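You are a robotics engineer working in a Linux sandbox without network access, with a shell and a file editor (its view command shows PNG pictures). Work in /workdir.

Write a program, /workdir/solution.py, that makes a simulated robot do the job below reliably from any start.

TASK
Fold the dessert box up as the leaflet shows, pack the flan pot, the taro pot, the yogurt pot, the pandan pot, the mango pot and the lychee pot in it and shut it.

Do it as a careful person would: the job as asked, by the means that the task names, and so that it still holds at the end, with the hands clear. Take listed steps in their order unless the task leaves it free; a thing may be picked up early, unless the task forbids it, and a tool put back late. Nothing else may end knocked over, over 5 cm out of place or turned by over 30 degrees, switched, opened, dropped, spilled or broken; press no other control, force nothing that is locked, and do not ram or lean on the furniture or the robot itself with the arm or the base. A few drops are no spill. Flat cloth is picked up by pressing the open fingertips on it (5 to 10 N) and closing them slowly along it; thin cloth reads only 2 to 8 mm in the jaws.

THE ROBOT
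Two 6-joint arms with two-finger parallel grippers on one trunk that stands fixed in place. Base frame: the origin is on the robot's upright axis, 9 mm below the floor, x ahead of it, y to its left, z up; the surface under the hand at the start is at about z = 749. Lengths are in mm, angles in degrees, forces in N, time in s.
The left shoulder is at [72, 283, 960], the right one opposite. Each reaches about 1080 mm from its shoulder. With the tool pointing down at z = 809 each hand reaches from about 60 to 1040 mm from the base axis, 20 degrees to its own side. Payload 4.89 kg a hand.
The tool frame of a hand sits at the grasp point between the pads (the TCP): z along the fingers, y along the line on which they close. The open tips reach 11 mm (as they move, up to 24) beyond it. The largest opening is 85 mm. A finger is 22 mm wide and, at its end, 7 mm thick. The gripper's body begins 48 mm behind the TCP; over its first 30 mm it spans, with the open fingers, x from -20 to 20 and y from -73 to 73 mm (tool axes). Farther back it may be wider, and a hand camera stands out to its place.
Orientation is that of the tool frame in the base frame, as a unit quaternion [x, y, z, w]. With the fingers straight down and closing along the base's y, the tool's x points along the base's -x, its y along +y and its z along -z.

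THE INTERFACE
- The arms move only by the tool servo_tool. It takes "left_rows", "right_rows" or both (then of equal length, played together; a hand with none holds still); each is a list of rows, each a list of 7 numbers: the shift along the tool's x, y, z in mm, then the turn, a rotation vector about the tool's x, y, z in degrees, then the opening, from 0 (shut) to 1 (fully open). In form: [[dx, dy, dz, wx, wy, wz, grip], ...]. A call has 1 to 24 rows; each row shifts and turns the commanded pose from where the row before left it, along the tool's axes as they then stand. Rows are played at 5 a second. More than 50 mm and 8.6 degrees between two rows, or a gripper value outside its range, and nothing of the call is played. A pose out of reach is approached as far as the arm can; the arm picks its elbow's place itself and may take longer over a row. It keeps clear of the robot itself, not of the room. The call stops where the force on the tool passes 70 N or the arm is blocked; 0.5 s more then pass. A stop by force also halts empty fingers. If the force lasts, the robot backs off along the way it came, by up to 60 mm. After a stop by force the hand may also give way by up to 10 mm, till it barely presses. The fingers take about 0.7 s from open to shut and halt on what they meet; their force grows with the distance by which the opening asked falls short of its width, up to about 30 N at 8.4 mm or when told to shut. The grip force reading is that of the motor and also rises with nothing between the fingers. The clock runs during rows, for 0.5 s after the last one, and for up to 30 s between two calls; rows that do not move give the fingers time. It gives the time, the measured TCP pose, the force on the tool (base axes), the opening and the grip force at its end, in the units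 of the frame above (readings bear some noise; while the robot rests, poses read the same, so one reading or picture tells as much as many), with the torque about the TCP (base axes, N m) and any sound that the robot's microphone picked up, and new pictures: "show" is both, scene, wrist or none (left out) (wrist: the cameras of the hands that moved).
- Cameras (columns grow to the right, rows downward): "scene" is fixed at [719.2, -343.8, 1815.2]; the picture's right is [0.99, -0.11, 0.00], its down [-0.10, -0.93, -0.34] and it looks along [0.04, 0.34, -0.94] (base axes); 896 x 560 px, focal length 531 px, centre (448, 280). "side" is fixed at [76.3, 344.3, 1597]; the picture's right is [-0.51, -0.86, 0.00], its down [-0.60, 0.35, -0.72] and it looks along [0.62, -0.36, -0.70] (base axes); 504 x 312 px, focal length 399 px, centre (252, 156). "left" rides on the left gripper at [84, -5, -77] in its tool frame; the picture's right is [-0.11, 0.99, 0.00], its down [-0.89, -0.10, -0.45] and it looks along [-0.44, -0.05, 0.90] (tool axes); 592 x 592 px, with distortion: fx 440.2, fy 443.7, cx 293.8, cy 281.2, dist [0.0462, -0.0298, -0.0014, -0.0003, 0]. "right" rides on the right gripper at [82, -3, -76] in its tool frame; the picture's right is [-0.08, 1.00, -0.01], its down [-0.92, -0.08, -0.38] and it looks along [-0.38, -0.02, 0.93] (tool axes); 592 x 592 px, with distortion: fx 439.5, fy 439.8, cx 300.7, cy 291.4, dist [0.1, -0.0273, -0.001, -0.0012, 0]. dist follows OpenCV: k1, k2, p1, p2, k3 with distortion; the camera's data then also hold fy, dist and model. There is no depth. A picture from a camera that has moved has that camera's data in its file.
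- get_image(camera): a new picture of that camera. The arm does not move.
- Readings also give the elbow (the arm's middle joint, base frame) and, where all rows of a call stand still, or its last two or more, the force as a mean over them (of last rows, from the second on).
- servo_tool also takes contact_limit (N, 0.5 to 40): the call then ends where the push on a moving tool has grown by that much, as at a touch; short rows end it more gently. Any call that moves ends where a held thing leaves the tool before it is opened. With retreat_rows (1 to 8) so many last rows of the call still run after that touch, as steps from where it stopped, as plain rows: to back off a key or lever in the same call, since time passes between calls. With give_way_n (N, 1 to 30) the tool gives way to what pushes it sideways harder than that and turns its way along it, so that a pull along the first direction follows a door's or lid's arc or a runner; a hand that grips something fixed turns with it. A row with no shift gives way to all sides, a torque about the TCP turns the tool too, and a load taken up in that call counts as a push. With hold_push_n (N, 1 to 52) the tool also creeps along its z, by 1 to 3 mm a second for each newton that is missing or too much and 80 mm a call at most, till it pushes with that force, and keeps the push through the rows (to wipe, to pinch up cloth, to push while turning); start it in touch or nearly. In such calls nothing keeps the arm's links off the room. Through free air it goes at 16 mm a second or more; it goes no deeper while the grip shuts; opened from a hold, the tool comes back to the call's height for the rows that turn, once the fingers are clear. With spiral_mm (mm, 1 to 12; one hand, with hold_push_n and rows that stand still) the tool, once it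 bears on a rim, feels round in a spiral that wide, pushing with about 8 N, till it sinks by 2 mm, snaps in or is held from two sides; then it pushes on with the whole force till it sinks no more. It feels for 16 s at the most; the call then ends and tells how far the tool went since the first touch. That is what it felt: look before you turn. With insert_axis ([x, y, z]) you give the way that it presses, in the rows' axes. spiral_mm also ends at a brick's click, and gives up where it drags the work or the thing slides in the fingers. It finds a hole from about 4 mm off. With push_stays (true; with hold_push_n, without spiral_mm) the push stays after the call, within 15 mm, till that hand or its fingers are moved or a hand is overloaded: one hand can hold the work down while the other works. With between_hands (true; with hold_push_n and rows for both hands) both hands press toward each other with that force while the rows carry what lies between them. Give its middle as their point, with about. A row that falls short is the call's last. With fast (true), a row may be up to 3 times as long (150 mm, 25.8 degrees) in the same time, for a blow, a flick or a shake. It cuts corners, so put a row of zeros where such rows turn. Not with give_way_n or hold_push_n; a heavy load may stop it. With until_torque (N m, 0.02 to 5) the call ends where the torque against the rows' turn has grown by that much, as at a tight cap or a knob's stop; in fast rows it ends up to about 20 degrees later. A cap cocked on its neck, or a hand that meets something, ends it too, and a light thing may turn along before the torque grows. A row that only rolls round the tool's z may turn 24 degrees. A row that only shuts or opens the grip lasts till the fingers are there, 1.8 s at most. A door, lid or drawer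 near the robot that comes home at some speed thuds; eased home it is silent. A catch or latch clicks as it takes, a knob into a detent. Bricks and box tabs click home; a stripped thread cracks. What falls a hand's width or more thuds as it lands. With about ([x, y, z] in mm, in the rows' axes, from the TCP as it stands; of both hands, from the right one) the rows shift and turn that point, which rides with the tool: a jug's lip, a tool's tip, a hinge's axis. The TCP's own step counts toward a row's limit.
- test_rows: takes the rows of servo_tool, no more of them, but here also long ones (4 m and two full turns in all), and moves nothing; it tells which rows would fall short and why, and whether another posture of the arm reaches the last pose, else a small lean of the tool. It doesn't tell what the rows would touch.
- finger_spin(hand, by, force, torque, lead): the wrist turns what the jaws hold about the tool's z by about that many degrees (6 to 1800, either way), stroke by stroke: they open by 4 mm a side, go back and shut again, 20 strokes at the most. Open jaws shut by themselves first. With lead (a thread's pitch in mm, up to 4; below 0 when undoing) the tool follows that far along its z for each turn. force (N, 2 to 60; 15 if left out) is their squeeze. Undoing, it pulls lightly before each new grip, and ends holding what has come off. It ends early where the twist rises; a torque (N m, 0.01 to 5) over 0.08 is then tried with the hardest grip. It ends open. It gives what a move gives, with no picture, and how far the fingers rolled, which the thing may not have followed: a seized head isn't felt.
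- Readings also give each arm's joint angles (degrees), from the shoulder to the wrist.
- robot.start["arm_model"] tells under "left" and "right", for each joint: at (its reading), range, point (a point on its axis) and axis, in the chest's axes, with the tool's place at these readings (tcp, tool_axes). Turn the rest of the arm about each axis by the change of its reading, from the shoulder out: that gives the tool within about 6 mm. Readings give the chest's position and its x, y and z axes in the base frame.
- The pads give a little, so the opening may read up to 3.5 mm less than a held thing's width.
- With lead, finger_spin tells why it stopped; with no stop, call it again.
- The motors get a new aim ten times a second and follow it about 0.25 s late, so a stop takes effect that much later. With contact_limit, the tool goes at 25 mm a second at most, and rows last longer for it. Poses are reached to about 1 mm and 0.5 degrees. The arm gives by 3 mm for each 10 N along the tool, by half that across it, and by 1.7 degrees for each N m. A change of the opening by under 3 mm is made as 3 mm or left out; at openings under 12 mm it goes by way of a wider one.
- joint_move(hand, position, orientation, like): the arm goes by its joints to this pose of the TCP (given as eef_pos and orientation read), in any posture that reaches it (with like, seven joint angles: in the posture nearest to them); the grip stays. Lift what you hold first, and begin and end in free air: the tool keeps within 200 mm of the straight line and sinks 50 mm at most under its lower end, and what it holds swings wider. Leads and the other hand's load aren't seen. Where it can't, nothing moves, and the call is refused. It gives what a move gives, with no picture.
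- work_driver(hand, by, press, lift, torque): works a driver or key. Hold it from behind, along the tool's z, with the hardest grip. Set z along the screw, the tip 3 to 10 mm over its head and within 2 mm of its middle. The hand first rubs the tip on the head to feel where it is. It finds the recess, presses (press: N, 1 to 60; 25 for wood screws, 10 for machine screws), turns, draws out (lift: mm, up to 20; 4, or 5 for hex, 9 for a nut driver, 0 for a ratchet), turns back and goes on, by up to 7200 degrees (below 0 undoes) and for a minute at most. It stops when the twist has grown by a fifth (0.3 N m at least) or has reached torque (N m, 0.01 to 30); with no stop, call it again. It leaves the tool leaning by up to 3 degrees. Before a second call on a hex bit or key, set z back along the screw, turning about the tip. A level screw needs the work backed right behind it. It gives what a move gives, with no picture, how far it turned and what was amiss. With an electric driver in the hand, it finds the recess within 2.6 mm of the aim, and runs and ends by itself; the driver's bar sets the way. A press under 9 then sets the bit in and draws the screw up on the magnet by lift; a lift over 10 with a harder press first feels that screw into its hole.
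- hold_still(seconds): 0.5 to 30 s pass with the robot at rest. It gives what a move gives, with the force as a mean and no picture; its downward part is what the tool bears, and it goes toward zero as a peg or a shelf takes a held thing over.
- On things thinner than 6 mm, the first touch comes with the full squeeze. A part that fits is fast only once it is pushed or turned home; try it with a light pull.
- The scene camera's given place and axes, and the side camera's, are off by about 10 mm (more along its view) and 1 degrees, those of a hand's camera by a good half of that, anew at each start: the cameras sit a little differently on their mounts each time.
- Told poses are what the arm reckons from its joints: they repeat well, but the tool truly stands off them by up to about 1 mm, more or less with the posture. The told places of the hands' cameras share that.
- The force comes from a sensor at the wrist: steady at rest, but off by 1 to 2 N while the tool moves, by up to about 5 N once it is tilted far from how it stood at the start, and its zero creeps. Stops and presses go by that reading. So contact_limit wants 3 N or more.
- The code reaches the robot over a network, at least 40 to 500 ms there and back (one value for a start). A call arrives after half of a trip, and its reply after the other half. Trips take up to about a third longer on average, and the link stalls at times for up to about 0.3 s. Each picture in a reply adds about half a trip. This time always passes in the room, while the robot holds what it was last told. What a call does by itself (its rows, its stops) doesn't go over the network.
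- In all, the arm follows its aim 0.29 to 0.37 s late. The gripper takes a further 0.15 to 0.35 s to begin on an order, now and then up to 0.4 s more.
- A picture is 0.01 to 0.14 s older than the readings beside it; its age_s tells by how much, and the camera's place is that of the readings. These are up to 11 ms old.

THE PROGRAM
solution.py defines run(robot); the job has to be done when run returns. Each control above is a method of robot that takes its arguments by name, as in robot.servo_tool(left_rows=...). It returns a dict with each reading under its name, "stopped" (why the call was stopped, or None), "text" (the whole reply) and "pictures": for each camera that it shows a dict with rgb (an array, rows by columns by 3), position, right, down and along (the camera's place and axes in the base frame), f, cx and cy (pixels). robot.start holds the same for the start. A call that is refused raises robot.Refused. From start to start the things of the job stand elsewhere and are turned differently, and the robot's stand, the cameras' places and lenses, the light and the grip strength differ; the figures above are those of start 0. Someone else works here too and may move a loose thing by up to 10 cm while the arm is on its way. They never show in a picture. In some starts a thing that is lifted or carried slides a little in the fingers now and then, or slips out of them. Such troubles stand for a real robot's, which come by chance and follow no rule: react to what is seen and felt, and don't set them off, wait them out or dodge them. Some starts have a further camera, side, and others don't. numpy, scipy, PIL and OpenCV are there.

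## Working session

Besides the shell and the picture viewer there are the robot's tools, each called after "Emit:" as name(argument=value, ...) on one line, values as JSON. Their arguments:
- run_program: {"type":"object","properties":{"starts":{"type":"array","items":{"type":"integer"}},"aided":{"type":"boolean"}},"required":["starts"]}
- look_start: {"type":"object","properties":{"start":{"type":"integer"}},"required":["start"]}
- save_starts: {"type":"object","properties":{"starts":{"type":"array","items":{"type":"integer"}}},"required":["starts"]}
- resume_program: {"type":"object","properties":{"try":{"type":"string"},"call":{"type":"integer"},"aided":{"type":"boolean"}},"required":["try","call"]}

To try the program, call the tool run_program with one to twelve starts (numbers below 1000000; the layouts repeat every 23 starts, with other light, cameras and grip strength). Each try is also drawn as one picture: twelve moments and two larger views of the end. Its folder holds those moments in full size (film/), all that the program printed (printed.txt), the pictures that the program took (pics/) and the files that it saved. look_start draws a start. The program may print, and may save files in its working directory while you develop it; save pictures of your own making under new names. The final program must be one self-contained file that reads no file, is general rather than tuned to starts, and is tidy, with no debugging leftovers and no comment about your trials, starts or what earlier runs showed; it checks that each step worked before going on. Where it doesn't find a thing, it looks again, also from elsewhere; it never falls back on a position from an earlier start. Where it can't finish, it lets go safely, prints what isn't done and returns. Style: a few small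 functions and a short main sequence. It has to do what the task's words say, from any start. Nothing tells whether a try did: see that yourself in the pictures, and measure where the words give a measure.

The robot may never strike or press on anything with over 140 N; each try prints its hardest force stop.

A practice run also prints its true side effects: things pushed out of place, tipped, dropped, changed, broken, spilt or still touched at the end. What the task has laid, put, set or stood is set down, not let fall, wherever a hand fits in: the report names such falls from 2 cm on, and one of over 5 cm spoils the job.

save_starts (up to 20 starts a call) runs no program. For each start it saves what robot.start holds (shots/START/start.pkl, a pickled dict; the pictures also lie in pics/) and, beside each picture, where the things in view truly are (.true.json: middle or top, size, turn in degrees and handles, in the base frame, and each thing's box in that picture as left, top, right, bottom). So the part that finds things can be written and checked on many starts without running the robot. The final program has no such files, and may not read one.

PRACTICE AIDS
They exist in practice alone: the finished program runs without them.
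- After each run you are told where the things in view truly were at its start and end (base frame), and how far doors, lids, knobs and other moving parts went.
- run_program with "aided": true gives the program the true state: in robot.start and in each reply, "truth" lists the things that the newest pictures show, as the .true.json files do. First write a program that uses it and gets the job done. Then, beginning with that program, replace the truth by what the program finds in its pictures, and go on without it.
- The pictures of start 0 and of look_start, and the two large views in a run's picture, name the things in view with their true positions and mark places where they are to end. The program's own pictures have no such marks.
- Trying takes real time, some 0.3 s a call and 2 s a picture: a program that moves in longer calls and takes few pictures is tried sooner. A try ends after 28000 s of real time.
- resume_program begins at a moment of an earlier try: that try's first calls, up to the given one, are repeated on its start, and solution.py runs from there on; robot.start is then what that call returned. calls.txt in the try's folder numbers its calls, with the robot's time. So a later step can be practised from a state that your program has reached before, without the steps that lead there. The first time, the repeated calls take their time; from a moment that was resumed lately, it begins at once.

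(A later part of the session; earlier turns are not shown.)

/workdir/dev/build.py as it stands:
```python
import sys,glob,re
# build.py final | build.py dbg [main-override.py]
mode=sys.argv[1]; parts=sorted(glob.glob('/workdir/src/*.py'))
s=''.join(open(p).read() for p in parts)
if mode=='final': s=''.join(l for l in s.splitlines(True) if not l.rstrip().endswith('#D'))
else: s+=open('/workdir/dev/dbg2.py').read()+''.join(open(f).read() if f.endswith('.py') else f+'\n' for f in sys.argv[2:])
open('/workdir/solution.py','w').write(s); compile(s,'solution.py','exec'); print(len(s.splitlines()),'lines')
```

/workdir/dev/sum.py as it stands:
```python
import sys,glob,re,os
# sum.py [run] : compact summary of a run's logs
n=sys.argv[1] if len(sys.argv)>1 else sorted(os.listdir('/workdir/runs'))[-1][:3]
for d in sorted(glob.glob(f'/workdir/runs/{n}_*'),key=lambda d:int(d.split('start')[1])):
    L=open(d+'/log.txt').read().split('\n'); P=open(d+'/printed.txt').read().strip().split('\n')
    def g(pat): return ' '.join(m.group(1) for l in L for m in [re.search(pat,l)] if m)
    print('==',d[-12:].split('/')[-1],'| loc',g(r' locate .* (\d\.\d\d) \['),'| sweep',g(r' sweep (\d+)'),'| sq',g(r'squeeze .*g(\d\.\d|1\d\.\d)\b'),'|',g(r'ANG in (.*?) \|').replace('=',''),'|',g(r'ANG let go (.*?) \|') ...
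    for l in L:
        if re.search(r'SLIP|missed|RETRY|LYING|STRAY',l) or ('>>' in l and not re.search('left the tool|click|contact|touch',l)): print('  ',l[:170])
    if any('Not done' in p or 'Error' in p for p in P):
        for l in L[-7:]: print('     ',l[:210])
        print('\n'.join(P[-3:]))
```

Emit:
run_program(starts=[126,127,128,129,130,131,132,133,134,135,136,137])

```text
start 126: the program ran to its end; ended at 927 s after 384 calls; force stops 0; side effects: none; picture: runs/051_start126/film.png
truly, at the start (base frame, mm): dessert box middle [820.0, 108.0, 733.0], turned 159.0 degrees; flan pot middle [705.0, 389.0, 743.0], turned -157.0 degrees; dessert box inside top [819.0, 106.0, 735.0], turned 159.0 degrees; taro pot middle [631.0, 299.0, 743.0], turned -35.0 degrees; yogurt pot middle [1018.0, -241.0, 743.0], turned -7.0 degrees; pandan pot middle [1013.0, -443.0, 743.0], turned 46.0 degrees; mango pot middle [819.0, -362.0, 743.0], turned 61.0 degrees; lychee pot middle [855.0, 405.0, 743.0], turned -16.0 degrees; dessert box right front ear middle [740.0, 255.0, 733.0], turned to -0.0 degrees (shut 90.0, open 0.0); dessert box right side middle [701.0, 155.0, 733.0], turned to 0.0 degrees (shut 90.0, open 0.0); dessert box lid flap middle [706.0, -186.0, 733.0], turned to 0.0 degrees (shut 90.0, open 0.0); dessert box lid middle [742.0, -93.0, 733.0], turned to 0.0 degrees (shut 90.0, open 0.0); dessert box right back ear middle [662.0, 55.0, 733.0], turned to 0.0 degrees (shut 90.0, open 0.0); dessert box left lid wing middle [849.0, -138.0, 733.0], turned to 0.0 degrees (shut 90.0, open 0.0); dessert box front wall middle [860.0, 211.0, 733.0], turned to -0.0 degrees (shut 90.0, open 0.0); dessert box wall top middle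 [872.0, 242.0, 733.0], turned to -0.0 degrees (shut 90.0, open 0.0)
truly, at the end (base frame, mm): dessert box middle [698.0, -25.0, 733.0], turned 93.0 degrees; flan pot middle [720.0, -24.0, 746.0], turned -159.0 degrees; dessert box inside top [696.0, -25.0, 735.0], turned 93.0 degrees; taro pot middle [665.0, 27.0, 746.0], turned 87.0 degrees; yogurt pot middle [672.0, -78.0, 746.0], turned -45.0 degrees; pandan pot middle [667.0, -27.0, 746.0], turned 32.0 degrees; lychee pot middle [716.0, 29.0, 746.0], turned -18.0 degrees
truly, parts that move: dessert box right front ear turns from 90 (shut) to 0 (open) degrees: -0 at the start, -68.3 to 172 on the way, 89.6 at the end; dessert box right side turns from 90 (shut) to 0 (open) degrees: 0 at the start, 0 to 157.9 on the way, 90.3 at the end; dessert box lid flap turns from 90 (shut) to 0 (open) degrees: 0 at the start, -1.2 to 104.3 on the way, 85.7 at the end; dessert box lid turns from 90 (shut) to 0 (open) degrees: 0 at the start, -0.7 to 94.2 on the way, 94.2 at the end; dessert box right back ear turns from 90 (shut) to 0 (open) degrees: 0 at the start, -68.2 to 172 on the way, 89.6 at the end; dessert box left lid wing turns from 90 (shut) to 0 (open) degrees: 0 at the start, 0 to 167 on the way, 97.5 at the end; dessert box front wall turns from 90 (shut) to 0 (open) degrees: -0 at the start, -0.2 to 91.3 on the way, 89.5 at the end; dessert box wall top turns from 90 (shut) to 0 (open) degrees: -0 at the start, -0 to 97.4 on the way, 85.7 at the end

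start 127: the program ran to its end; ended at 993 s after 393 calls; force stops 0; side effects: none; picture: runs/051_start127/film.png
truly, at the start (base frame, mm): dessert box middle [760.0, 3.0, 743.0], turned -151.0 degrees; flan pot middle [766.0, 347.0, 754.0], turned -74.0 degrees; dessert box inside top [760.0, 2.0, 744.0], turned -151.0 degrees; taro pot middle [904.0, -407.0, 754.0], turned -57.0 degrees; yogurt pot middle [703.0, -388.0, 754.0], turned 38.0 degrees; pandan pot middle [647.0, 279.0, 754.0], turned -15.0 degrees; mango pot middle [980.0, 210.0, 754.0], turned -3.0 degrees; lychee pot middle [1027.0, -334.0, 754.0], turned 140.0 degrees; dessert box inner wall middle [684.0, 140.0, 743.0], turned to -0.0 degrees (shut 90.0, open 0.0); dessert box right front ear middle [599.0, 32.0, 743.0], turned to -0.0 degrees (shut 90.0, open 0.0); dessert box wall top middle [698.0, 116.0, 743.0], turned to -0.0 degrees (shut 90.0, open 0.0); dessert box front wall middle [711.0, 91.0, 743.0], turned to -0.0 degrees (shut 90.0, open 0.0); dessert box right lid wing middle [753.0, -226.0, 743.0], turned to 0.0 degrees (shut 90.0, open 0.0); dessert box right back ear middle [696.0, -145.0, 743.0], turned to 0.0 degrees (shut 90.0, open 0.0); dessert box right side middle [648.0, -58.0, 743.0], turned to 0.0 degrees (shut 90.0, open 0.0); dessert box left front ear middle [822.0, 154.0, 743.0], turned to -0.0 degrees (shut 90.0, open 0.0)
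truly, at the end (base frame, mm): dessert box middle [692.0, -64.0, 743.0], turned 97.0 degrees; flan pot middle [714.0, -62.0, 757.0], turned -71.0 degrees; dessert box inside top [690.0, -65.0, 744.0], turned 97.0 degrees; taro pot middle [718.0, -116.0, 757.0], turned -51.0 degrees; yogurt pot middle [665.0, -124.0, 757.0], turned -72.0 degrees; pandan pot middle [709.0, -8.0, 757.0], turned -14.0 degrees; mango pot middle [654.0, -14.0, 757.0], turned 30.0 degrees; lychee pot middle [663.0, -69.0, 757.0], turned 141.0 degrees; dessert box left back ear middle [630.0, -147.0, 768.0], turned to 89.7 degrees (shut 90.0, open 0.0); dessert box left side middle [705.0, -166.0, 768.0], turned to 90.7 degrees (shut 90.0, open 0.0); dessert box left lid wing middle [699.0, -160.0, 772.0], turned to 97.0 degrees (shut 90.0, open 0.0)
truly, parts that move: dessert box inner wall turns from 90 (shut) to 0 (open) degrees: -0 at the start, -0 to 106.3 on the way, 89.1 at the end; dessert box right front ear turns from 90 (shut) to 0 (open) degrees: -0 at the start, -77.2 to 172 on the way, 89.6 at the end; dessert box wall top turns from 90 (shut) to 0 (open) degrees: -0 at the start, -0 to 98.5 on the way, 90 at the end; dessert box front wall turns from 90 (shut) to 0 (open) degrees: -0 at the start, -1 to 90.7 on the way, 89.4 at the end; dessert box right lid wing turns from 90 (shut) to 0 (open) degrees: 0 at the start, 0 to 167.4 on the way, 97.4 at the end; dessert box right back ear turns from 90 (shut) to 0 (open) degrees: 0 at the start, -77.4 to 172 on the way, 89.7 at the end; dessert box right side turns from 90 (shut) to 0 (open) degrees: 0 at the start, 0 to 160.5 on the way, 90.7 at the end; dessert box left front ear turns from 90 (shut) to 0 (open) degrees: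 -0 at the start, -77.1 to 172 on the way, 89.6 at the end

start 128: the program ran to its end; ended at 893 s after 383 calls; force stops 0; side effects: none; picture: runs/051_start128/film.png
truly, at the start (base frame, mm): dessert box middle [761.0, -253.0, 746.0], turned 144.0 degrees; flan pot middle [926.0, 147.0, 757.0], turned -33.0 degrees; dessert box inside top [759.0, -255.0, 748.0], turned 144.0 degrees; taro pot middle [666.0, 112.0, 757.0], turned -139.0 degrees; yogurt pot middle [868.0, -566.0, 757.0], turned 39.0 degrees; pandan pot middle [528.0, -619.0, 757.0], turned -15.0 degrees; mango pot middle [783.0, -665.0, 757.0], turned -50.0 degrees; lychee pot middle [820.0, 44.0, 757.0], turned -126.0 degrees; dessert box right front ear middle [722.0, -96.0, 746.0], turned to -0.0 degrees (shut 90.0, open 0.0); dessert box right side middle [660.0, -180.0, 746.0], turned to 0.0 degrees (shut 90.0, open 0.0); dessert box right lid wing middle [548.0, -352.0, 746.0], turned to 0.0 degrees (shut 90.0, open 0.0); dessert box lid flap middle [586.0, -492.0, 746.0], turned to -0.0 degrees (shut 90.0, open 0.0); dessert box inner wall middle [856.0, -124.0, 746.0], turned to -0.0 degrees (shut 90.0, open 0.0); dessert box wall top middle [839.0, -147.0, 746.0], turned to -0.0 degrees (shut 90.0, open 0.0); dessert box front wall middle [822.0, -170.0, 746.0], turned to -0.0 degrees (shut 90.0, open 0.0); dessert box lid middle [641.0, -416.0, 746.0], turned to 0.0 degrees (shut 90.0, open 0.0)
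truly, at the end (base frame, mm): dessert box middle [662.0, -148.0, 746.0], turned 80.0 degrees; flan pot middle [643.0, -86.0, 760.0], turned 3.0 degrees; dessert box inside top [660.0, -147.0, 748.0], turned 80.0 degrees; taro pot middle [696.0, -97.0, 760.0], turned -135.0 degrees; yogurt pot middle [675.0, -209.0, 760.0], turned 39.0 degrees; pandan pot middle [635.0, -143.0, 760.0], turned 155.0 degrees; mango pot middle [620.0, -200.0, 760.0], turned -51.0 degrees; lychee pot middle [687.0, -152.0, 760.0], turned -125.0 degrees; dessert box left side middle [645.0, -244.0, 772.0], turned to 90.5 degrees (shut 90.0, open 0.0); dessert box left lid wing middle [641.0, -237.0, 775.0], turned to 97.7 degrees (shut 90.0, open 0.0); dessert box left back ear middle [576.0, -203.0, 771.0], turned to 89.5 degrees (shut 90.0, open 0.0); dessert box left front ear middle [724.0, -228.0, 771.0], turned to 89.6 degrees (shut 90.0, open 0.0); dessert box lid middle [655.0, -146.0, 794.0], turned to 94.9 degrees (shut 90.0, open 0.0); dessert box back wall middle [584.0, -134.0, 772.0], turned to 87.7 degrees (shut 90.0, open 0.0); dessert box wall top middle [736.0, -161.0, 797.0], turned to 89.5 degrees (shut 90.0, open 0.0); dessert box inner wall middle [732.0, -160.0, 772.0], turned to 89.8 degrees (shut 90.0, open 0.0)
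truly, parts that move: dessert box right front ear turns from 90 (shut) to 0 (open) degrees: -0 at the start, -77.9 to 172 on the way, 89.6 at the end; dessert box right side turns from 90 (shut) to 0 (open) degrees: 0 at the start, 0 to 160.6 on the way, 90.5 at the end; dessert box right lid wing turns from 90 (shut) to 0 (open) degrees: 0 at the start, 0 to 169.7 on the way, 98.3 at the end; dessert box lid flap turns from 90 (shut) to 0 (open) degrees: -0 at the start, -0.8 to 103.6 on the way, 84.8 at the end; dessert box inner wall turns from 90 (shut) to 0 (open) degrees: -0 at the start, -0 to 102.8 on the way, 89.8 at the end; dessert box wall top turns from 90 (shut) to 0 (open) degrees: -0 at the start, -0 to 98.4 on the way, 89.5 at the end; dessert box front wall turns from 90 (shut) to 0 (open) degrees: -0 at the start, -0.4 to 90.6 on the way, 89.4 at the end; dessert box lid turns from 90 (shut) to 0 (open) degrees: 0 at the start, -0.2 to 94.9 on the way, 94.9 at the end

start 129: the program ran to its end; ended at 966 s after 384 calls; force stops 0; side effects: none; picture: runs/051_start129/film.png
truly, at the start (base frame, mm): dessert box middle [824.0, -179.0, 732.0], turned 140.0 degrees; flan pot middle [848.0, 38.0, 744.0], turned 116.0 degrees; dessert box inside top [823.0, -180.0, 734.0], turned 140.0 degrees; taro pot middle [723.0, 49.0, 744.0], turned -121.0 degrees; yogurt pot middle [857.0, -574.0, 744.0], turned -102.0 degrees; pandan pot middle [714.0, -612.0, 744.0], turned 4.0 degrees; mango pot middle [972.0, 4.0, 744.0], turned 39.0 degrees; lychee pot middle [685.0, -525.0, 744.0], turned 78.0 degrees; dessert box lid flap middle [638.0, -397.0, 732.0], turned to 0.0 degrees (shut 90.0, open 0.0); dessert box lid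 middle [697.0, -328.0, 732.0], turned to -0.0 degrees (shut 90.0, open 0.0); dessert box left lid wing middle [786.0, -408.0, 732.0], turned to 0.0 degrees (shut 90.0, open 0.0); dessert box right lid wing middle [603.0, -253.0, 732.0], turned to 0.0 degrees (shut 90.0, open 0.0); dessert box back wall middle [759.0, -255.0, 732.0], turned to -0.0 degrees (shut 90.0, open 0.0); dessert box right side middle [724.0, -94.0, 732.0], turned to 0.0 degrees (shut 90.0, open 0.0); dessert box right front ear middle [790.0, -16.0, 732.0], turned to -0.0 degrees (shut 90.0, open 0.0); dessert box left back ear middle [859.0, -340.0, 732.0], turned to 0.0 degrees (shut 90.0, open 0.0)
truly, at the end (base frame, mm): dessert box middle [729.0, -62.0, 732.0], turned 90.0 degrees; flan pot middle [753.0, -62.0, 747.0], turned 137.0 degrees; dessert box inside top [727.0, -62.0, 734.0], turned 90.0 degrees; taro pot middle [753.0, -7.0, 747.0], turned -121.0 degrees; yogurt pot middle [750.0, -117.0, 747.0], turned -102.0 degrees; pandan pot middle [699.0, -62.0, 747.0], turned 14.0 degrees; mango pot middle [700.0, -4.0, 747.0], turned 84.0 degrees; lychee pot middle [697.0, -117.0, 747.0], turned -28.0 degrees; dessert box left side middle [728.0, -166.0, 759.0], turned to 90.9 degrees (shut 90.0, open 0.0); dessert box left lid wing middle [723.0, -159.0, 763.0], turned to 98.8 degrees (shut 90.0, open 0.0); dessert box left back ear middle [657.0, -136.0, 758.0], turned to 89.5 degrees (shut 90.0, open 0.0)
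truly, parts that move: dessert box lid flap turns from 90 (shut) to 0 (open) degrees: 0 at the start, -0.3 to 105.9 on the way, 85.1 at the end; dessert box lid turns from 90 (shut) to 0 (open) degrees: -0 at the start, -0.3 to 94.6 on the way, 94.6 at the end; dessert box left lid wing turns from 90 (shut) to 0 (open) degrees: 0 at the start, 0 to 169.6 on the way, 98.8 at the end; dessert box right lid wing turns from 90 (shut) to 0 (open) degrees: 0 at the start, 0 to 167.1 on the way, 97.4 at the end; dessert box back wall turns from 90 (shut) to 0 (open) degrees: -0 at the start, -0.3 to 90.5 on the way, 87.8 at the end; dessert box right side turns from 90 (shut) to 0 (open) degrees: 0 at the start, 0 to 160.7 on the way, 90.8 at the end; dessert box right front ear turns from 90 (shut) to 0 (open) degrees: -0 at the start, -77.8 to 172 on the way, 89.6 at the end; dessert box left back ear turns from 90 (shut) to 0 (open) degrees: 0 at the start, -42.6 to 172 on the way, 89.5 at the end

start 130: the program ran to its end; ended at 1026 s after 396 calls; force stops 0; side effects: none; picture: runs/051_start130/film.png
truly, at the start (base frame, mm): dessert box middle [829.0, -3.0, 738.0], turned 143.0 degrees; flan pot middle [775.0, 369.0, 748.0], turned 82.0 degrees; dessert box inside top [828.0, -4.0, 739.0], turned 143.0 degrees; taro pot middle [852.0, 356.0, 748.0], turned -80.0 degrees; yogurt pot middle [717.0, -452.0, 748.0], turned -135.0 degrees; pandan pot middle [649.0, 320.0, 748.0], turned -95.0 degrees; mango pot middle [911.0, -429.0, 748.0], turned -175.0 degrees; lychee pot middle [763.0, -323.0, 748.0], turned -116.0 degrees; dessert box lid flap middle [646.0, -241.0, 738.0], turned to 0.0 degrees (shut 90.0, open 0.0); dessert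 box left lid wing middle [795.0, -239.0, 738.0], turned to 0.0 degrees (shut 90.0, open 0.0); dessert box lid middle [704.0, -166.0, 738.0], turned to 0.0 degrees (shut 90.0, open 0.0); dessert box right side middle [727.0, 75.0, 738.0], turned to 0.0 degrees (shut 90.0, open 0.0); dessert box right back ear middle [663.0, -8.0, 738.0], turned to 0.0 degrees (shut 90.0, open 0.0); dessert box right front ear middle [791.0, 159.0, 738.0], turned to -0.0 degrees (shut 90.0, open 0.0); dessert box left back ear middle [867.0, -164.0, 738.0], turned to 0.0 degrees (shut 90.0, open 0.0); dessert box right lid wing middle [609.0, -97.0, 738.0], turned to 0.0 degrees (shut 90.0, open 0.0)
truly, at the end (base frame, mm): dessert box middle [688.0, -48.0, 738.0], turned 88.0 degrees; flan pot middle [659.0, 8.0, 751.0], turned 80.0 degrees; dessert box inside top [686.0, -48.0, 739.0], turned 88.0 degrees; taro pot middle [711.0, 7.0, 751.0], turned -77.0 degrees; yogurt pot middle [708.0, -105.0, 751.0], turned -137.0 degrees; pandan pot middle [708.0, -49.0, 751.0], turned 68.0 degrees; mango pot middle [659.0, -47.0, 751.0], turned -176.0 degrees; lychee pot middle [654.0, -103.0, 751.0], turned -87.0 degrees; dessert box left side middle [686.0, -149.0, 764.0], turned to 90.7 degrees (shut 90.0, open 0.0); dessert box left lid wing middle [681.0, -142.0, 767.0], turned to 97.1 degrees (shut 90.0, open 0.0); dessert box left back ear middle [611.0, -118.0, 764.0], turned to 89.6 degrees (shut 90.0, open 0.0)
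truly, parts that move: dessert box lid flap turns from 90 (shut) to 0 (open) degrees: 0 at the start, -0.4 to 108.1 on the way, 85 at the end; dessert box left lid wing turns from 90 (shut) to 0 (open) degrees: 0 at the start, 0 to 166 on the way, 97.1 at the end; dessert box lid turns from 90 (shut) to 0 (open) degrees: 0 at the start, -0.3 to 94.8 on the way, 94.8 at the end; dessert box right side turns from 90 (shut) to 0 (open) degrees: 0 at the start, 0 to 160.3 on the way, 90.4 at the end; dessert box right back ear turns from 90 (shut) to 0 (open) degrees: 0 at the start, -76.3 to 172 on the way, 89.5 at the end; dessert box right front ear turns from 90 (shut) to 0 (open) degrees: -0 at the start, -76.6 to 172 on the way, 89.6 at the end; dessert box left back ear turns from 90 (shut) to 0 (open) degrees: 0 at the start, -42 to 172 on the way, 89.6 at the end; dessert box right lid wing turns from 90 (shut) to 0 (open) degrees: 0 at the start, 0 to 167.1 on the way, 97.7 at the end

start 131: the program ran to its end; ended at 923 s after 376 calls; force stops 0; side effects: none; picture: runs/051_start131/film.png
truly, at the start (base frame, mm): dessert box middle [747.0, -94.0, 734.0], turned -161.0 degrees; flan pot middle [605.0, -422.0, 745.0], turned 167.0 degrees; dessert box inside top [748.0, -96.0, 735.0], turned -161.0 degrees; taro pot middle [889.0, 205.0, 745.0], turned 21.0 degrees; yogurt pot middle [734.0, -516.0, 745.0], turned -179.0 degrees; pandan pot middle [940.0, -431.0, 745.0], turned -54.0 degrees; mango pot middle [919.0, 66.0, 745.0], turned -117.0 degrees; lychee pot middle [776.0, 153.0, 745.0], turned -161.0 degrees; dessert box inner wall middle [693.0, 63.0, 734.0], turned to -0.0 degrees (shut 90.0, open 0.0); dessert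 box wall top middle [702.0, 35.0, 734.0], turned to -0.0 degrees (shut 90.0, open 0.0); dessert box front wall middle [712.0, 7.0, 734.0], turned to -0.0 degrees (shut 90.0, open 0.0); dessert box right lid wing middle [717.0, -330.0, 734.0], turned to 0.0 degrees (shut 90.0, open 0.0); dessert box right back ear middle [672.0, -233.0, 734.0], turned to 0.0 degrees (shut 90.0, open 0.0); dessert box left front ear middle [823.0, 43.0, 734.0], turned to -0.0 degrees (shut 90.0, open 0.0); dessert box right front ear middle [603.0, -34.0, 734.0], turned to -0.0 degrees (shut 90.0, open 0.0); dessert box right side middle [637.0, -133.0, 734.0], turned to 0.0 degrees (shut 90.0, open 0.0)
truly, at the end (base frame, mm): dessert box middle [671.0, -91.0, 734.0], turned 80.0 degrees; flan pot middle [644.0, -87.0, 748.0], turned 166.0 degrees; dessert box inside top [670.0, -91.0, 735.0], turned 80.0 degrees; taro pot middle [693.0, -98.0, 748.0], turned 0.0 degrees; yogurt pot middle [682.0, -147.0, 748.0], turned -180.0 degrees; pandan pot middle [632.0, -137.0, 748.0], turned -87.0 degrees; mango pot middle [651.0, -35.0, 748.0], turned -109.0 degrees; dessert box left side middle [655.0, -180.0, 761.0], turned to 90.6 degrees (shut 90.0, open 0.0); dessert box left lid wing middle [652.0, -172.0, 764.0], turned to 98.0 degrees (shut 90.0, open 0.0); dessert box left back ear middle [585.0, -137.0, 760.0], turned to 90.9 degrees (shut 90.0, open 0.0); dessert box left front ear middle [736.0, -166.0, 760.0], turned to 89.6 degrees (shut 90.0, open 0.0)
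truly, parts that move: dessert box inner wall turns from 90 (shut) to 0 (open) degrees: -0 at the start, -0 to 103.8 on the way, 91.5 at the end; dessert box wall top turns from 90 (shut) to 0 (open) degrees: -0 at the start, -0 to 97.9 on the way, 87.7 at the end; dessert box front wall turns from 90 (shut) to 0 (open) degrees: -0 at the start, -0.4 to 90.7 on the way, 89.5 at the end; dessert box right lid wing turns from 90 (shut) to 0 (open) degrees: 0 at the start, 0 to 165.8 on the way, 96.6 at the end; dessert box right back ear turns from 90 (shut) to 0 (open) degrees: 0 at the start, -77.1 to 172 on the way, 91.1 at the end; dessert box left front ear turns from 90 (shut) to 0 (open) degrees: -0 at the start, -76.3 to 172 on the way, 89.6 at the end; dessert box right front ear turns from 90 (shut) to 0 (open) degrees: -0 at the start, -77.2 to 172 on the way, 89.6 at the end; dessert box right side turns from 90 (shut) to 0 (open) degrees: 0 at the start, 0 to 160.6 on the way, 90.5 at the end

start 132: the program ran to its end; ended at 980 s after 368 calls; force stops 0; side effects: none; picture: runs/051_start132/film.png
truly, at the start (base frame, mm): dessert box middle [790.0, 76.0, 747.0], turned 161.0 degrees; flan pot middle [1067.0, 394.0, 756.0], turned 13.0 degrees; dessert box inside top [789.0, 74.0, 748.0], turned 161.0 degrees; taro pot middle [721.0, -320.0, 756.0], turned -130.0 degrees; yogurt pot middle [922.0, 417.0, 756.0], turned 25.0 degrees; pandan pot middle [750.0, 382.0, 756.0], turned -35.0 degrees; mango pot middle [840.0, -314.0, 756.0], turned 169.0 degrees; lychee pot middle [997.0, -287.0, 756.0], turned -131.0 degrees; dessert box right front ear middle [699.0, 213.0, 747.0], turned to -0.0 degrees (shut 90.0,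 open 0.0); dessert box inner wall middle [843.0, 228.0, 747.0], turned to -0.0 degrees (shut 90.0, open 0.0); dessert box wall top middle [833.0, 199.0, 747.0], turned to -0.0 degrees (shut 90.0, open 0.0); dessert box front wall middle [823.0, 170.0, 747.0], turned to -0.0 degrees (shut 90.0, open 0.0); dessert box right side middle [666.0, 119.0, 747.0], turned to 0.0 degrees (shut 90.0, open 0.0); dessert box right lid wing middle [611.0, -71.0, 747.0], turned to 0.0 degrees (shut 90.0, open 0.0); dessert box lid flap middle [696.0, -192.0, 747.0], turned to 0.0 degrees (shut 90.0, open 0.0); dessert box lid middle [726.0, -107.0, 747.0], turned to -0.0 degrees (shut 90.0, open 0.0)
truly, at the end (base frame, mm): dessert box middle [723.0, 20.0, 747.0], turned 94.0 degrees; flan pot middle [745.0, 80.0, 759.0], turned 7.0 degrees; dessert box inside top [722.0, 20.0, 748.0], turned 94.0 degrees; taro pot middle [695.0, -38.0, 759.0], turned -127.0 degrees; yogurt pot middle [747.0, 24.0, 759.0], turned -1.0 degrees; pandan pot middle [690.0, 75.0, 759.0], turned -36.0 degrees; mango pot middle [748.0, -35.0, 759.0], turned 168.0 degrees; lychee pot middle [693.0, 18.0, 759.0], turned -128.0 degrees
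truly, parts that move: dessert box right front ear turns from 90 (shut) to 0 (open) degrees: -0 at the start, -72 to 172 on the way, 89.6 at the end; dessert box inner wall turns from 90 (shut) to 0 (open) degrees: -0 at the start, -0 to 109.4 on the way, 93.1 at the end; dessert box wall top turns from 90 (shut) to 0 (open) degrees: -0 at the start, -0 to 98.4 on the way, 86.1 at the end; dessert box front wall turns from 90 (shut) to 0 (open) degrees: -0 at the start, -0.1 to 91.2 on the way, 89.5 at the end; dessert box right side turns from 90 (shut) to 0 (open) degrees: 0 at the start, 0 to 158.9 on the way, 91.4 at the end; dessert box right lid wing turns from 90 (shut) to 0 (open) degrees: 0 at the start, 0 to 166.9 on the way, 97.8 at the end; dessert box lid flap turns from 90 (shut) to 0 (open) degrees: 0 at the start, -0.6 to 105.8 on the way, 84.9 at the end; dessert box lid turns from 90 (shut) to 0 (open) degrees: -0 at the start, -0.1 to 94.9 on the way, 94.9 at the end

start 133: the program ran to its end; ended at 874 s after 364 calls; force stops 0; side effects: none; picture: runs/051_start133/film.png
truly, at the start (base frame, mm): dessert box middle [782.0, 43.0, 740.0], turned -163.0 degrees; flan pot middle [664.0, -397.0, 750.0], turned 167.0 degrees; dessert box inside top [782.0, 41.0, 742.0], turned -163.0 degrees; taro pot middle [749.0, 408.0, 750.0], turned 13.0 degrees; yogurt pot middle [977.0, -420.0, 750.0], turned -146.0 degrees; pandan pot middle [918.0, 249.0, 750.0], turned 143.0 degrees; mango pot middle [702.0, -296.0, 750.0], turned -9.0 degrees; lychee pot middle [914.0, 380.0, 750.0], turned -174.0 degrees; dessert box right back ear middle [695.0, -92.0, 740.0], turned to 0.0 degrees (shut 90.0, open 0.0); dessert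 box right lid wing middle [736.0, -185.0, 740.0], turned to 0.0 degrees (shut 90.0, open 0.0); dessert box right front ear middle [633.0, 105.0, 740.0], turned to -0.0 degrees (shut 90.0, open 0.0); dessert box right side middle [664.0, 6.0, 740.0], turned to 0.0 degrees (shut 90.0, open 0.0); dessert box inner wall middle [734.0, 196.0, 740.0], turned to -0.0 degrees (shut 90.0, open 0.0); dessert box wall top middle [742.0, 169.0, 740.0], turned to -0.0 degrees (shut 90.0, open 0.0); dessert box front wall middle [751.0, 141.0, 740.0], turned to -0.0 degrees (shut 90.0, open 0.0); dessert box back wall middle [813.0, -55.0, 740.0], turned to -0.0 degrees (shut 90.0, open 0.0)
truly, at the end (base frame, mm): dessert box middle [741.0, 24.0, 740.0], turned 87.0 degrees; flan pot middle [714.0, 24.0, 753.0], turned 4.0 degrees; dessert box inside top [739.0, 24.0, 742.0], turned 87.0 degrees; taro pot middle [767.0, 77.0, 753.0], turned 14.0 degrees; yogurt pot middle [759.0, -33.0, 753.0], turned -144.0 degrees; pandan pot middle [765.0, 21.0, 753.0], turned 132.0 degrees; mango pot middle [707.0, -30.0, 753.0], turned -8.0 degrees; lychee pot middle [714.0, 80.0, 753.0], turned -133.0 degrees
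truly, parts that move: dessert box right back ear turns from 90 (shut) to 0 (open) degrees: 0 at the start, -77.6 to 172 on the way, 89.5 at the end; dessert box right lid wing turns from 90 (shut) to 0 (open) degrees: 0 at the start, 0 to 169.2 on the way, 97.9 at the end; dessert box right front ear turns from 90 (shut) to 0 (open) degrees: -0 at the start, -77.7 to 172 on the way, 89.6 at the end; dessert box right side turns from 90 (shut) to 0 (open) degrees: 0 at the start, 0 to 160.6 on the way, 90.5 at the end; dessert box inner wall turns from 90 (shut) to 0 (open) degrees: -0 at the start, -0 to 109.1 on the way, 89.1 at the end; dessert box wall top turns from 90 (shut) to 0 (open) degrees: -0 at the start, -0 to 98.3 on the way, 90.1 at the end; dessert box front wall turns from 90 (shut) to 0 (open) degrees: -0 at the start, -0.4 to 90.8 on the way, 89.4 at the end; dessert box back wall turns from 90 (shut) to 0 (open) degrees: -0 at the start, -0 to 90.5 on the way, 87.7 at the end

start 134: the program ran to its end; ended at 971 s after 408 calls; force stops 0; side effects: none; picture: runs/051_start134/film.png
truly, at the start (base frame, mm): dessert box middle [782.0, 355.0, 743.0], turned 141.0 degrees; flan pot middle [669.0, -38.0, 754.0], turned -72.0 degrees; dessert box inside top [781.0, 354.0, 744.0], turned 141.0 degrees; taro pot middle [890.0, -47.0, 754.0], turned 21.0 degrees; yogurt pot middle [729.0, 632.0, 754.0], turned -55.0 degrees; pandan pot middle [836.0, 660.0, 754.0], turned 135.0 degrees; mango pot middle [1046.0, 450.0, 754.0], turned -168.0 degrees; lychee pot middle [728.0, -89.0, 754.0], turned 76.0 degrees; dessert box lid flap middle [586.0, 117.0, 743.0], turned to 0.0 degrees (shut 90.0, open 0.0); dessert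 box lid middle [649.0, 193.0, 743.0], turned to -0.0 degrees (shut 90.0, open 0.0); dessert box left lid wing middle [732.0, 119.0, 743.0], turned to 0.0 degrees (shut 90.0, open 0.0); dessert box right back ear middle [621.0, 352.0, 743.0], turned to 0.0 degrees (shut 90.0, open 0.0); dessert box right lid wing middle [560.0, 261.0, 743.0], turned to 0.0 degrees (shut 90.0, open 0.0); dessert box right side middle [687.0, 434.0, 743.0], turned to 0.0 degrees (shut 90.0, open 0.0); dessert box back wall middle [714.0, 272.0, 743.0], turned to -0.0 degrees (shut 90.0, open 0.0); dessert box left back ear middle [810.0, 196.0, 743.0], turned to 0.0 degrees (shut 90.0, open 0.0)
truly, at the end (base frame, mm): dessert box middle [699.0, 107.0, 743.0], turned 83.0 degrees; flan pot middle [670.0, 111.0, 757.0], turned -48.0 degrees; dessert box inside top [698.0, 108.0, 744.0], turned 83.0 degrees; taro pot middle [662.0, 58.0, 757.0], turned -32.0 degrees; yogurt pot middle [677.0, 164.0, 757.0], turned 117.0 degrees; pandan pot middle [729.0, 158.0, 757.0], turned -109.0 degrees; mango pot middle [721.0, 104.0, 757.0], turned -173.0 degrees; lychee pot middle [714.0, 49.0, 757.0], turned 68.0 degrees; dessert box right back ear middle [632.0, 181.0, 771.0], turned to 89.5 degrees (shut 90.0, open 0.0); dessert box right side middle [711.0, 201.0, 771.0], turned to 90.4 degrees (shut 90.0, open 0.0); dessert box right lid wing middle [706.0, 194.0, 774.0], turned to 98.2 degrees (shut 90.0, open 0.0); dessert box back wall middle [620.0, 118.0, 771.0], turned to 87.9 degrees (shut 90.0, open 0.0); dessert box lid middle [692.0, 108.0, 796.0], turned to 94.6 degrees (shut 90.0, open 0.0)
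truly, parts that move: dessert box lid flap turns from 90 (shut) to 0 (open) degrees: 0 at the start, -0.9 to 105.3 on the way, 85.2 at the end; dessert box lid turns from 90 (shut) to 0 (open) degrees: -0 at the start, -0.6 to 94.6 on the way, 94.6 at the end; dessert box left lid wing turns from 90 (shut) to 0 (open) degrees: 0 at the start, 0 to 166.3 on the way, 97.1 at the end; dessert box right back ear turns from 90 (shut) to 0 (open) degrees: 0 at the start, -71.2 to 172 on the way, 89.5 at the end; dessert box right lid wing turns from 90 (shut) to 0 (open) degrees: 0 at the start, 0 to 168.1 on the way, 98.2 at the end; dessert box right side turns from 90 (shut) to 0 (open) degrees: 0 at the start, 0 to 158.8 on the way, 90.4 at the end; dessert box back wall turns from 90 (shut) to 0 (open) degrees: -0 at the start, -0.4 to 90.5 on the way, 87.9 at the end; dessert box left back ear turns from 90 (shut) to 0 (open) degrees: 0 at the start, -38.3 to 172 on the way, 89.5 at the end

start 135: the program ran to its end; ended at 873 s after 358 calls; force stops 0; side effects: none; picture: runs/051_start135/film.png
truly, at the start (base frame, mm): dessert box middle [790.0, 172.0, 749.0], turned -165.0 degrees; flan pot middle [752.0, 487.0, 760.0], turned -136.0 degrees; dessert box inside top [790.0, 170.0, 750.0], turned -165.0 degrees; taro pot middle [940.0, -260.0, 760.0], turned -91.0 degrees; yogurt pot middle [885.0, 589.0, 760.0], turned 122.0 degrees; pandan pot middle [836.0, -203.0, 760.0], turned 31.0 degrees; mango pot middle [681.0, 445.0, 760.0], turned -66.0 degrees; lychee pot middle [820.0, -285.0, 760.0], turned 161.0 degrees; dessert box inner wall middle [749.0, 330.0, 749.0], turned to -0.0 degrees (shut 90.0, open 0.0); dessert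 box right front ear middle [643.0, 235.0, 749.0], turned to -0.0 degrees (shut 90.0, open 0.0); dessert box right lid wing middle [728.0, -49.0, 749.0], turned to 0.0 degrees (shut 90.0, open 0.0); dessert box wall top middle [757.0, 299.0, 749.0], turned to -0.0 degrees (shut 90.0, open 0.0); dessert box front wall middle [765.0, 269.0, 749.0], turned to -0.0 degrees (shut 90.0, open 0.0); dessert box lid flap middle [861.0, -105.0, 749.0], turned to -0.0 degrees (shut 90.0, open 0.0); dessert box right back ear middle [692.0, 46.0, 749.0], turned to 0.0 degrees (shut 90.0, open 0.0); dessert box right side middle [668.0, 140.0, 749.0], turned to 0.0 degrees (shut 90.0, open 0.0)
truly, at the end (base frame, mm): dessert box middle [726.0, 72.0, 749.0], turned 97.0 degrees; dessert box inside top [724.0, 72.0, 750.0], turned 97.0 degrees; taro pot middle [702.0, 12.0, 763.0], turned -125.0 degrees; yogurt pot middle [691.0, 124.0, 763.0], turned 154.0 degrees; pandan pot middle [696.0, 67.0, 763.0], turned -22.0 degrees; lychee pot middle [754.0, 19.0, 763.0], turned 158.0 degrees; dessert box right side middle [713.0, 169.0, 777.0], turned to 90.4 degrees (shut 90.0, open 0.0); dessert box right lid wing middle [710.0, 161.0, 782.0], turned to 98.1 degrees (shut 90.0, open 0.0); dessert box right back ear middle [649.0, 131.0, 777.0], turned to 89.6 degrees (shut 90.0, open 0.0)
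truly, parts that move: dessert box inner wall turns from 90 (shut) to 0 (open) degrees: -0 at the start, -0 to 109.2 on the way, 90.6 at the end; dessert box right front ear turns from 90 (shut) to 0 (open) degrees: -0 at the start, -76.7 to 172 on the way, 89.6 at the end; dessert box right lid wing turns from 90 (shut) to 0 (open) degrees: 0 at the start, 0 to 168.2 on the way, 98.1 at the end; dessert box wall top turns from 90 (shut) to 0 (open) degrees: -0 at the start, -0 to 98.2 on the way, 88.6 at the end; dessert box front wall turns from 90 (shut) to 0 (open) degrees: -0 at the start, -0.1 to 91.6 on the way, 89.5 at the end; dessert box lid flap turns from 90 (shut) to 0 (open) degrees: -0 at the start, -0.9 to 106 on the way, 86.1 at the end; dessert box right back ear turns from 90 (shut) to 0 (open) degrees: 0 at the start, -76.2 to 172 on the way, 89.6 at the end; dessert box right side turns from 90 (shut) to 0 (open) degrees: 0 at the start, 0 to 160.4 on the way, 90.4 at the end

start 136: the program ran to its end; ended at 945 s after 357 calls; force stops 0; side effects: none; picture: runs/051_start136/film.png
truly, at the start (base frame, mm): dessert box middle [777.0, -45.0, 748.0], turned -26.0 degrees; flan pot middle [927.0, 326.0, 759.0], turned 126.0 degrees; dessert box inside top [778.0, -43.0, 750.0], turned -26.0 degrees; taro pot middle [790.0, -419.0, 759.0], turned 25.0 degrees; yogurt pot middle [818.0, 340.0, 759.0], turned 95.0 degrees; pandan pot middle [777.0, 454.0, 759.0], turned -136.0 degrees; mango pot middle [885.0, -342.0, 759.0], turned 175.0 degrees; lychee pot middle [610.0, -355.0, 759.0], turned 54.0 degrees; dessert box inner wall middle [708.0, -188.0, 748.0], turned to -0.0 degrees (shut 90.0, open 0.0); dessert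 box wall top middle [721.0, -162.0, 748.0], turned to -0.0 degrees (shut 90.0, open 0.0); dessert box left front ear middle [622.0, -82.0, 748.0], turned to -0.0 degrees (shut 90.0, open 0.0); dessert box front wall middle [734.0, -135.0, 748.0], turned to -0.0 degrees (shut 90.0, open 0.0); dessert box right front ear middle [845.0, -189.0, 748.0], turned to -0.0 degrees (shut 90.0, open 0.0); dessert box left lid wing middle [761.0, 184.0, 748.0], turned to 0.0 degrees (shut 90.0, open 0.0); dessert box left back ear middle [709.0, 99.0, 748.0], turned to 0.0 degrees (shut 90.0, open 0.0); dessert box left side middle [665.0, 9.0, 748.0], turned to 0.0 degrees (shut 90.0, open 0.0)
truly, at the end (base frame, mm): dessert box middle [674.0, 21.0, 748.0], turned 85.0 degrees; flan pot middle [649.0, 82.0, 762.0], turned 147.0 degrees; dessert box inside top [673.0, 21.0, 750.0], turned 85.0 degrees; taro pot middle [639.0, -31.0, 762.0], turned 24.0 degrees; yogurt pot middle [697.0, 20.0, 762.0], turned 96.0 degrees; pandan pot middle [704.0, 77.0, 762.0], turned -138.0 degrees; mango pot middle [693.0, -36.0, 762.0], turned 175.0 degrees; lychee pot middle [645.0, 25.0, 762.0], turned -111.0 degrees
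truly, parts that move: dessert box inner wall turns from 90 (shut) to 0 (open) degrees: -0 at the start, -0.2 to 106.6 on the way, 90.9 at the end; dessert box wall top turns from 90 (shut) to 0 (open) degrees: -0 at the start, -0 to 98.5 on the way, 88.3 at the end; dessert box left front ear turns from 90 (shut) to 0 (open) degrees: -0 at the start, -73.7 to 172 on the way, 89.6 at the end; dessert box front wall turns from 90 (shut) to 0 (open) degrees: -0 at the start, -0.8 to 90.7 on the way, 89.5 at the end; dessert box right front ear turns from 90 (shut) to 0 (open) degrees: -0 at the start, -76.9 to 172 on the way, 89.6 at the end; dessert box left lid wing turns from 90 (shut) to 0 (open) degrees: 0 at the start, 0 to 168.6 on the way, 98.4 at the end; dessert box left back ear turns from 90 (shut) to 0 (open) degrees: 0 at the start, -73.5 to 172 on the way, 89.5 at the end; dessert box left side turns from 90 (shut) to 0 (open) degrees: 0 at the start, 0 to 159.3 on the way, 90.5 at the end

start 137: the program ran to its end; ended at 966 s after 389 calls; force stops 0; side effects: none; picture: runs/051_start137/film.png
truly, at the start (base frame, mm): dessert box middle [775.0, -52.0, 734.0], turned 20.0 degrees; flan pot middle [716.0, 369.0, 744.0], turned -157.0 degrees; dessert box inside top [775.0, -50.0, 736.0], turned 20.0 degrees; taro pot middle [978.0, -372.0, 744.0], turned -41.0 degrees; yogurt pot middle [961.0, 237.0, 744.0], turned -3.0 degrees; pandan pot middle [909.0, 387.0, 744.0], turned 176.0 degrees; mango pot middle [778.0, -433.0, 744.0], turned -55.0 degrees; lychee pot middle [649.0, -214.0, 744.0], turned -132.0 degrees; dessert box lid flap middle [677.0, 215.0, 734.0], turned to 0.0 degrees (shut 90.0, open 0.0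); dessert box left lid wing middle [601.0, 95.0, 734.0], turned to 0.0 degrees (shut 90.0, open 0.0); dessert box lid middle [708.0, 131.0, 734.0], turned to -0.0 degrees (shut 90.0, open 0.0); dessert box left front ear middle [693.0, -187.0, 734.0], turned to -0.0 degrees (shut 90.0, open 0.0); dessert box inner wall middle [831.0, -202.0, 734.0], turned to -0.0 degrees (shut 90.0, open 0.0); dessert box wall top middle [820.0, -174.0, 734.0], turned to -0.0 degrees (shut 90.0, open 0.0); dessert box left back ear middle [625.0, -2.0, 734.0], turned to 0.0 degrees (shut 90.0, open 0.0); dessert box right lid wing middle [814.0, 173.0, 734.0], turned to 0.0 degrees (shut 90.0, open 0.0)
truly, at the end (base frame, mm): dessert box middle [690.0, -2.0, 734.0], turned 88.0 degrees; flan pot middle [715.0, 55.0, 748.0], turned -160.0 degrees; dessert box inside top [689.0, -1.0, 736.0], turned 88.0 degrees; taro pot middle [656.0, -57.0, 748.0], turned -74.0 degrees; yogurt pot middle [713.0, -4.0, 748.0], turned -3.0 degrees; pandan pot middle [660.0, 58.0, 748.0], turned -146.0 degrees; mango pot middle [710.0, -60.0, 748.0], turned -57.0 degrees; lychee pot middle [659.0, 1.0, 748.0], turned 161.0 degrees
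truly, parts that move: dessert box lid flap turns from 90 (shut) to 0 (open) degrees: 0 at the start, -1.1 to 109.9 on the way, 84.9 at the end; dessert box left lid wing turns from 90 (shut) to 0 (open) degrees: 0 at the start, 0 to 170.2 on the way, 100 at the end; dessert box lid turns from 90 (shut) to 0 (open) degrees: -0 at the start, -0.2 to 94.9 on the way, 94.9 at the end; dessert box left front ear turns from 90 (shut) to 0 (open) degrees: -0 at the start, -77 to 172 on the way, 89.6 at the end; dessert box inner wall turns from 90 (shut) to 0 (open) degrees: -0 at the start, -0 to 103.8 on the way, 90.9 at the end; dessert box wall top turns from 90 (shut) to 0 (open) degrees: -0 at the start, -0 to 97.6 on the way, 88.3 at the end; dessert box left back ear turns from 90 (shut) to 0 (open) degrees: 0 at the start, -76.6 to 172 on the way, 89.5 at the end; dessert box right lid wing turns from 90 (shut) to 0 (open) degrees: 0 at the start, 0 to 169.3 on the way, 98.6 at the end
```

```bash
cd /workdir && cp -r src tmp/src_051 && python3 dev/build.py final && cp solution.py tmp/solution_051.py && python3 dev/sum.py 051 | cut -c1-170; for d in runs/051_*; do grep -h took $d/log.txt | awk '{n=NF; printf "%.1f/%.0f ",5-($(n-2)-$(n-1)),$n}'; echo; done
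```

```text
1107 lines
== 051_start126 | loc 0.96 0.98 0.91 0.90 1.00 1.00 1.00 1.00 1.00 | sweep 156 157 92 90 167 166 96 | sq 9.7 |  | 
   #50 t97 SLIPPED [ 937.6 -485.7  777.3  -23.5   25.8  132.3   39.6] 39.20
== 051_start127 | loc 1.00 1.00 0.95 0.95 0.93 1.00 0.98 1.00 1.00 1.00 | sweep 162 163 92 90 167 167 93 | sq 11.5 |  | 
   #325 t853 SLIPPED [679.1  88.2 811.9  19.7 -15.2 -37.8  42.4] 42.80
== 051_start128 | loc 1.00 1.00 1.00 1.00 1.00 1.00 1.00 0.98 1.00 | sweep 161 162 93 90 167 167 96 | sq 9.5 |  | 
== 051_start129 | loc 0.99 1.00 0.99 1.00 0.99 0.96 0.98 1.00 0.98 | sweep 162 161 91 90 169 167 93 | sq 9.1 |  | 
== 051_start130 | loc 0.91 0.90 0.87 0.87 0.90 1.00 1.00 1.00 0.98 0.98 | sweep 163 162 92 90 166 167 94 | sq 10.5 |  | 
   #278 t759 SLIPPED [ 675.7 -162.2  810.8   18.    17.7   43.8   42.8] 42.50
   #289 t784 LYING [ 691.9 -210.4  736.9] 33.74 True 47.20 13.50
== 051_start131 | loc 1.00 0.99 1.00 1.00 1.00 1.00 1.00 1.00 1.00 | sweep 162 163 92 91 169 166 95 | sq 9.2 |  | 
== 051_start132 | loc 0.97 0.92 0.92 0.99 1.00 1.00 1.00 1.00 | sweep 156 158 92 90 167 160 95 | sq 9.1 |  | 
   #320 t875 RETRY put
== 051_start133 | loc 0.89 0.86 0.85 0.92 1.00 1.00 1.00 0.98 | sweep 161 163 92 90 168 167 95 | sq 9.2 |  | 
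== 051_start134 | loc 0.96 1.00 0.94 0.92 0.92 1.00 1.00 1.00 0.98 | sweep 157 157 92 91 167 166 95 | sq 10.5 |  | 
   #53 t88 pot missed 2 [1000.  526.  741.] 85.30
== 051_start135 | loc 0.99 0.91 0.92 0.98 1.00 1.00 1.00 1.00 | sweep 161 156 92 90 168 167 95 | sq 9.2 |  | 
== 051_start136 | loc 0.99 1.00 0.95 0.96 0.93 0.82 0.94 0.96 0.92 | sweep 157 161 92 91 168 168 92 | sq 9.2 |  | 
== 051_start137 | loc 0.94 0.81 0.82 0.89 1.00 1.00 1.00 1.00 1.00 | sweep 161 156 92 91 169 167 94 | sq 9.2 |  | 
   #280 t732 SLIPPED [ 698.9 -142.8  805.8    0.1    0.2   -1.6   45.8] 46.10
4.0/14 4.4/16 4.0/15 5.0/22 3.7/14 4.0/18 3.2/18 4.2/16 4.2/14 
4.3/8 4.3/7 3.5/18 4.1/7 3.9/8 4.3/8 4.2/8 3.6/7 4.2/8 
3.8/17 3.2/13 3.0/11 2.9/11 3.4/12 3.4/14 3.5/13 2.8/11 4.2/18 
3.4/11 2.2/6 3.9/17 3.9/16 1.9/8 2.9/11 2.5/8 2.9/10 2.9/13 
4.1/12 4.3/13 3.9/7 4.4/10 4.4/12 4.4/12 4.2/10 5.4/19 
3.1/9 3.6/8 4.0/10 2.6/6 4.9/18 3.6/8 3.2/10 4.0/9 3.5/8 
5.7/18 4.1/12 4.1/11 4.8/12 4.8/12 4.9/10 4.2/11 5.9/18 4.2/11 
3.9/8 4.4/12 3.8/9 5.6/18 4.4/11 4.4/10 4.0/12 4.0/11 
3.7/8 3.6/9 3.0/9 4.3/18 2.8/7 4.1/18 3.7/9 3.4/9 2.9/9 3.0/9 
3.2/8 3.4/7 2.6/5 2.7/6 3.5/10 3.2/9 4.0/19 2.6/7 
4.5/20 3.1/11 3.9/15 3.7/14 3.9/16 3.8/15 5.2/24 
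3.8/13 3.3/11 3.4/14 3.5/15 3.3/12 2.8/12 3.7/13 3.2/11 5.9/26 3.5/12 
```

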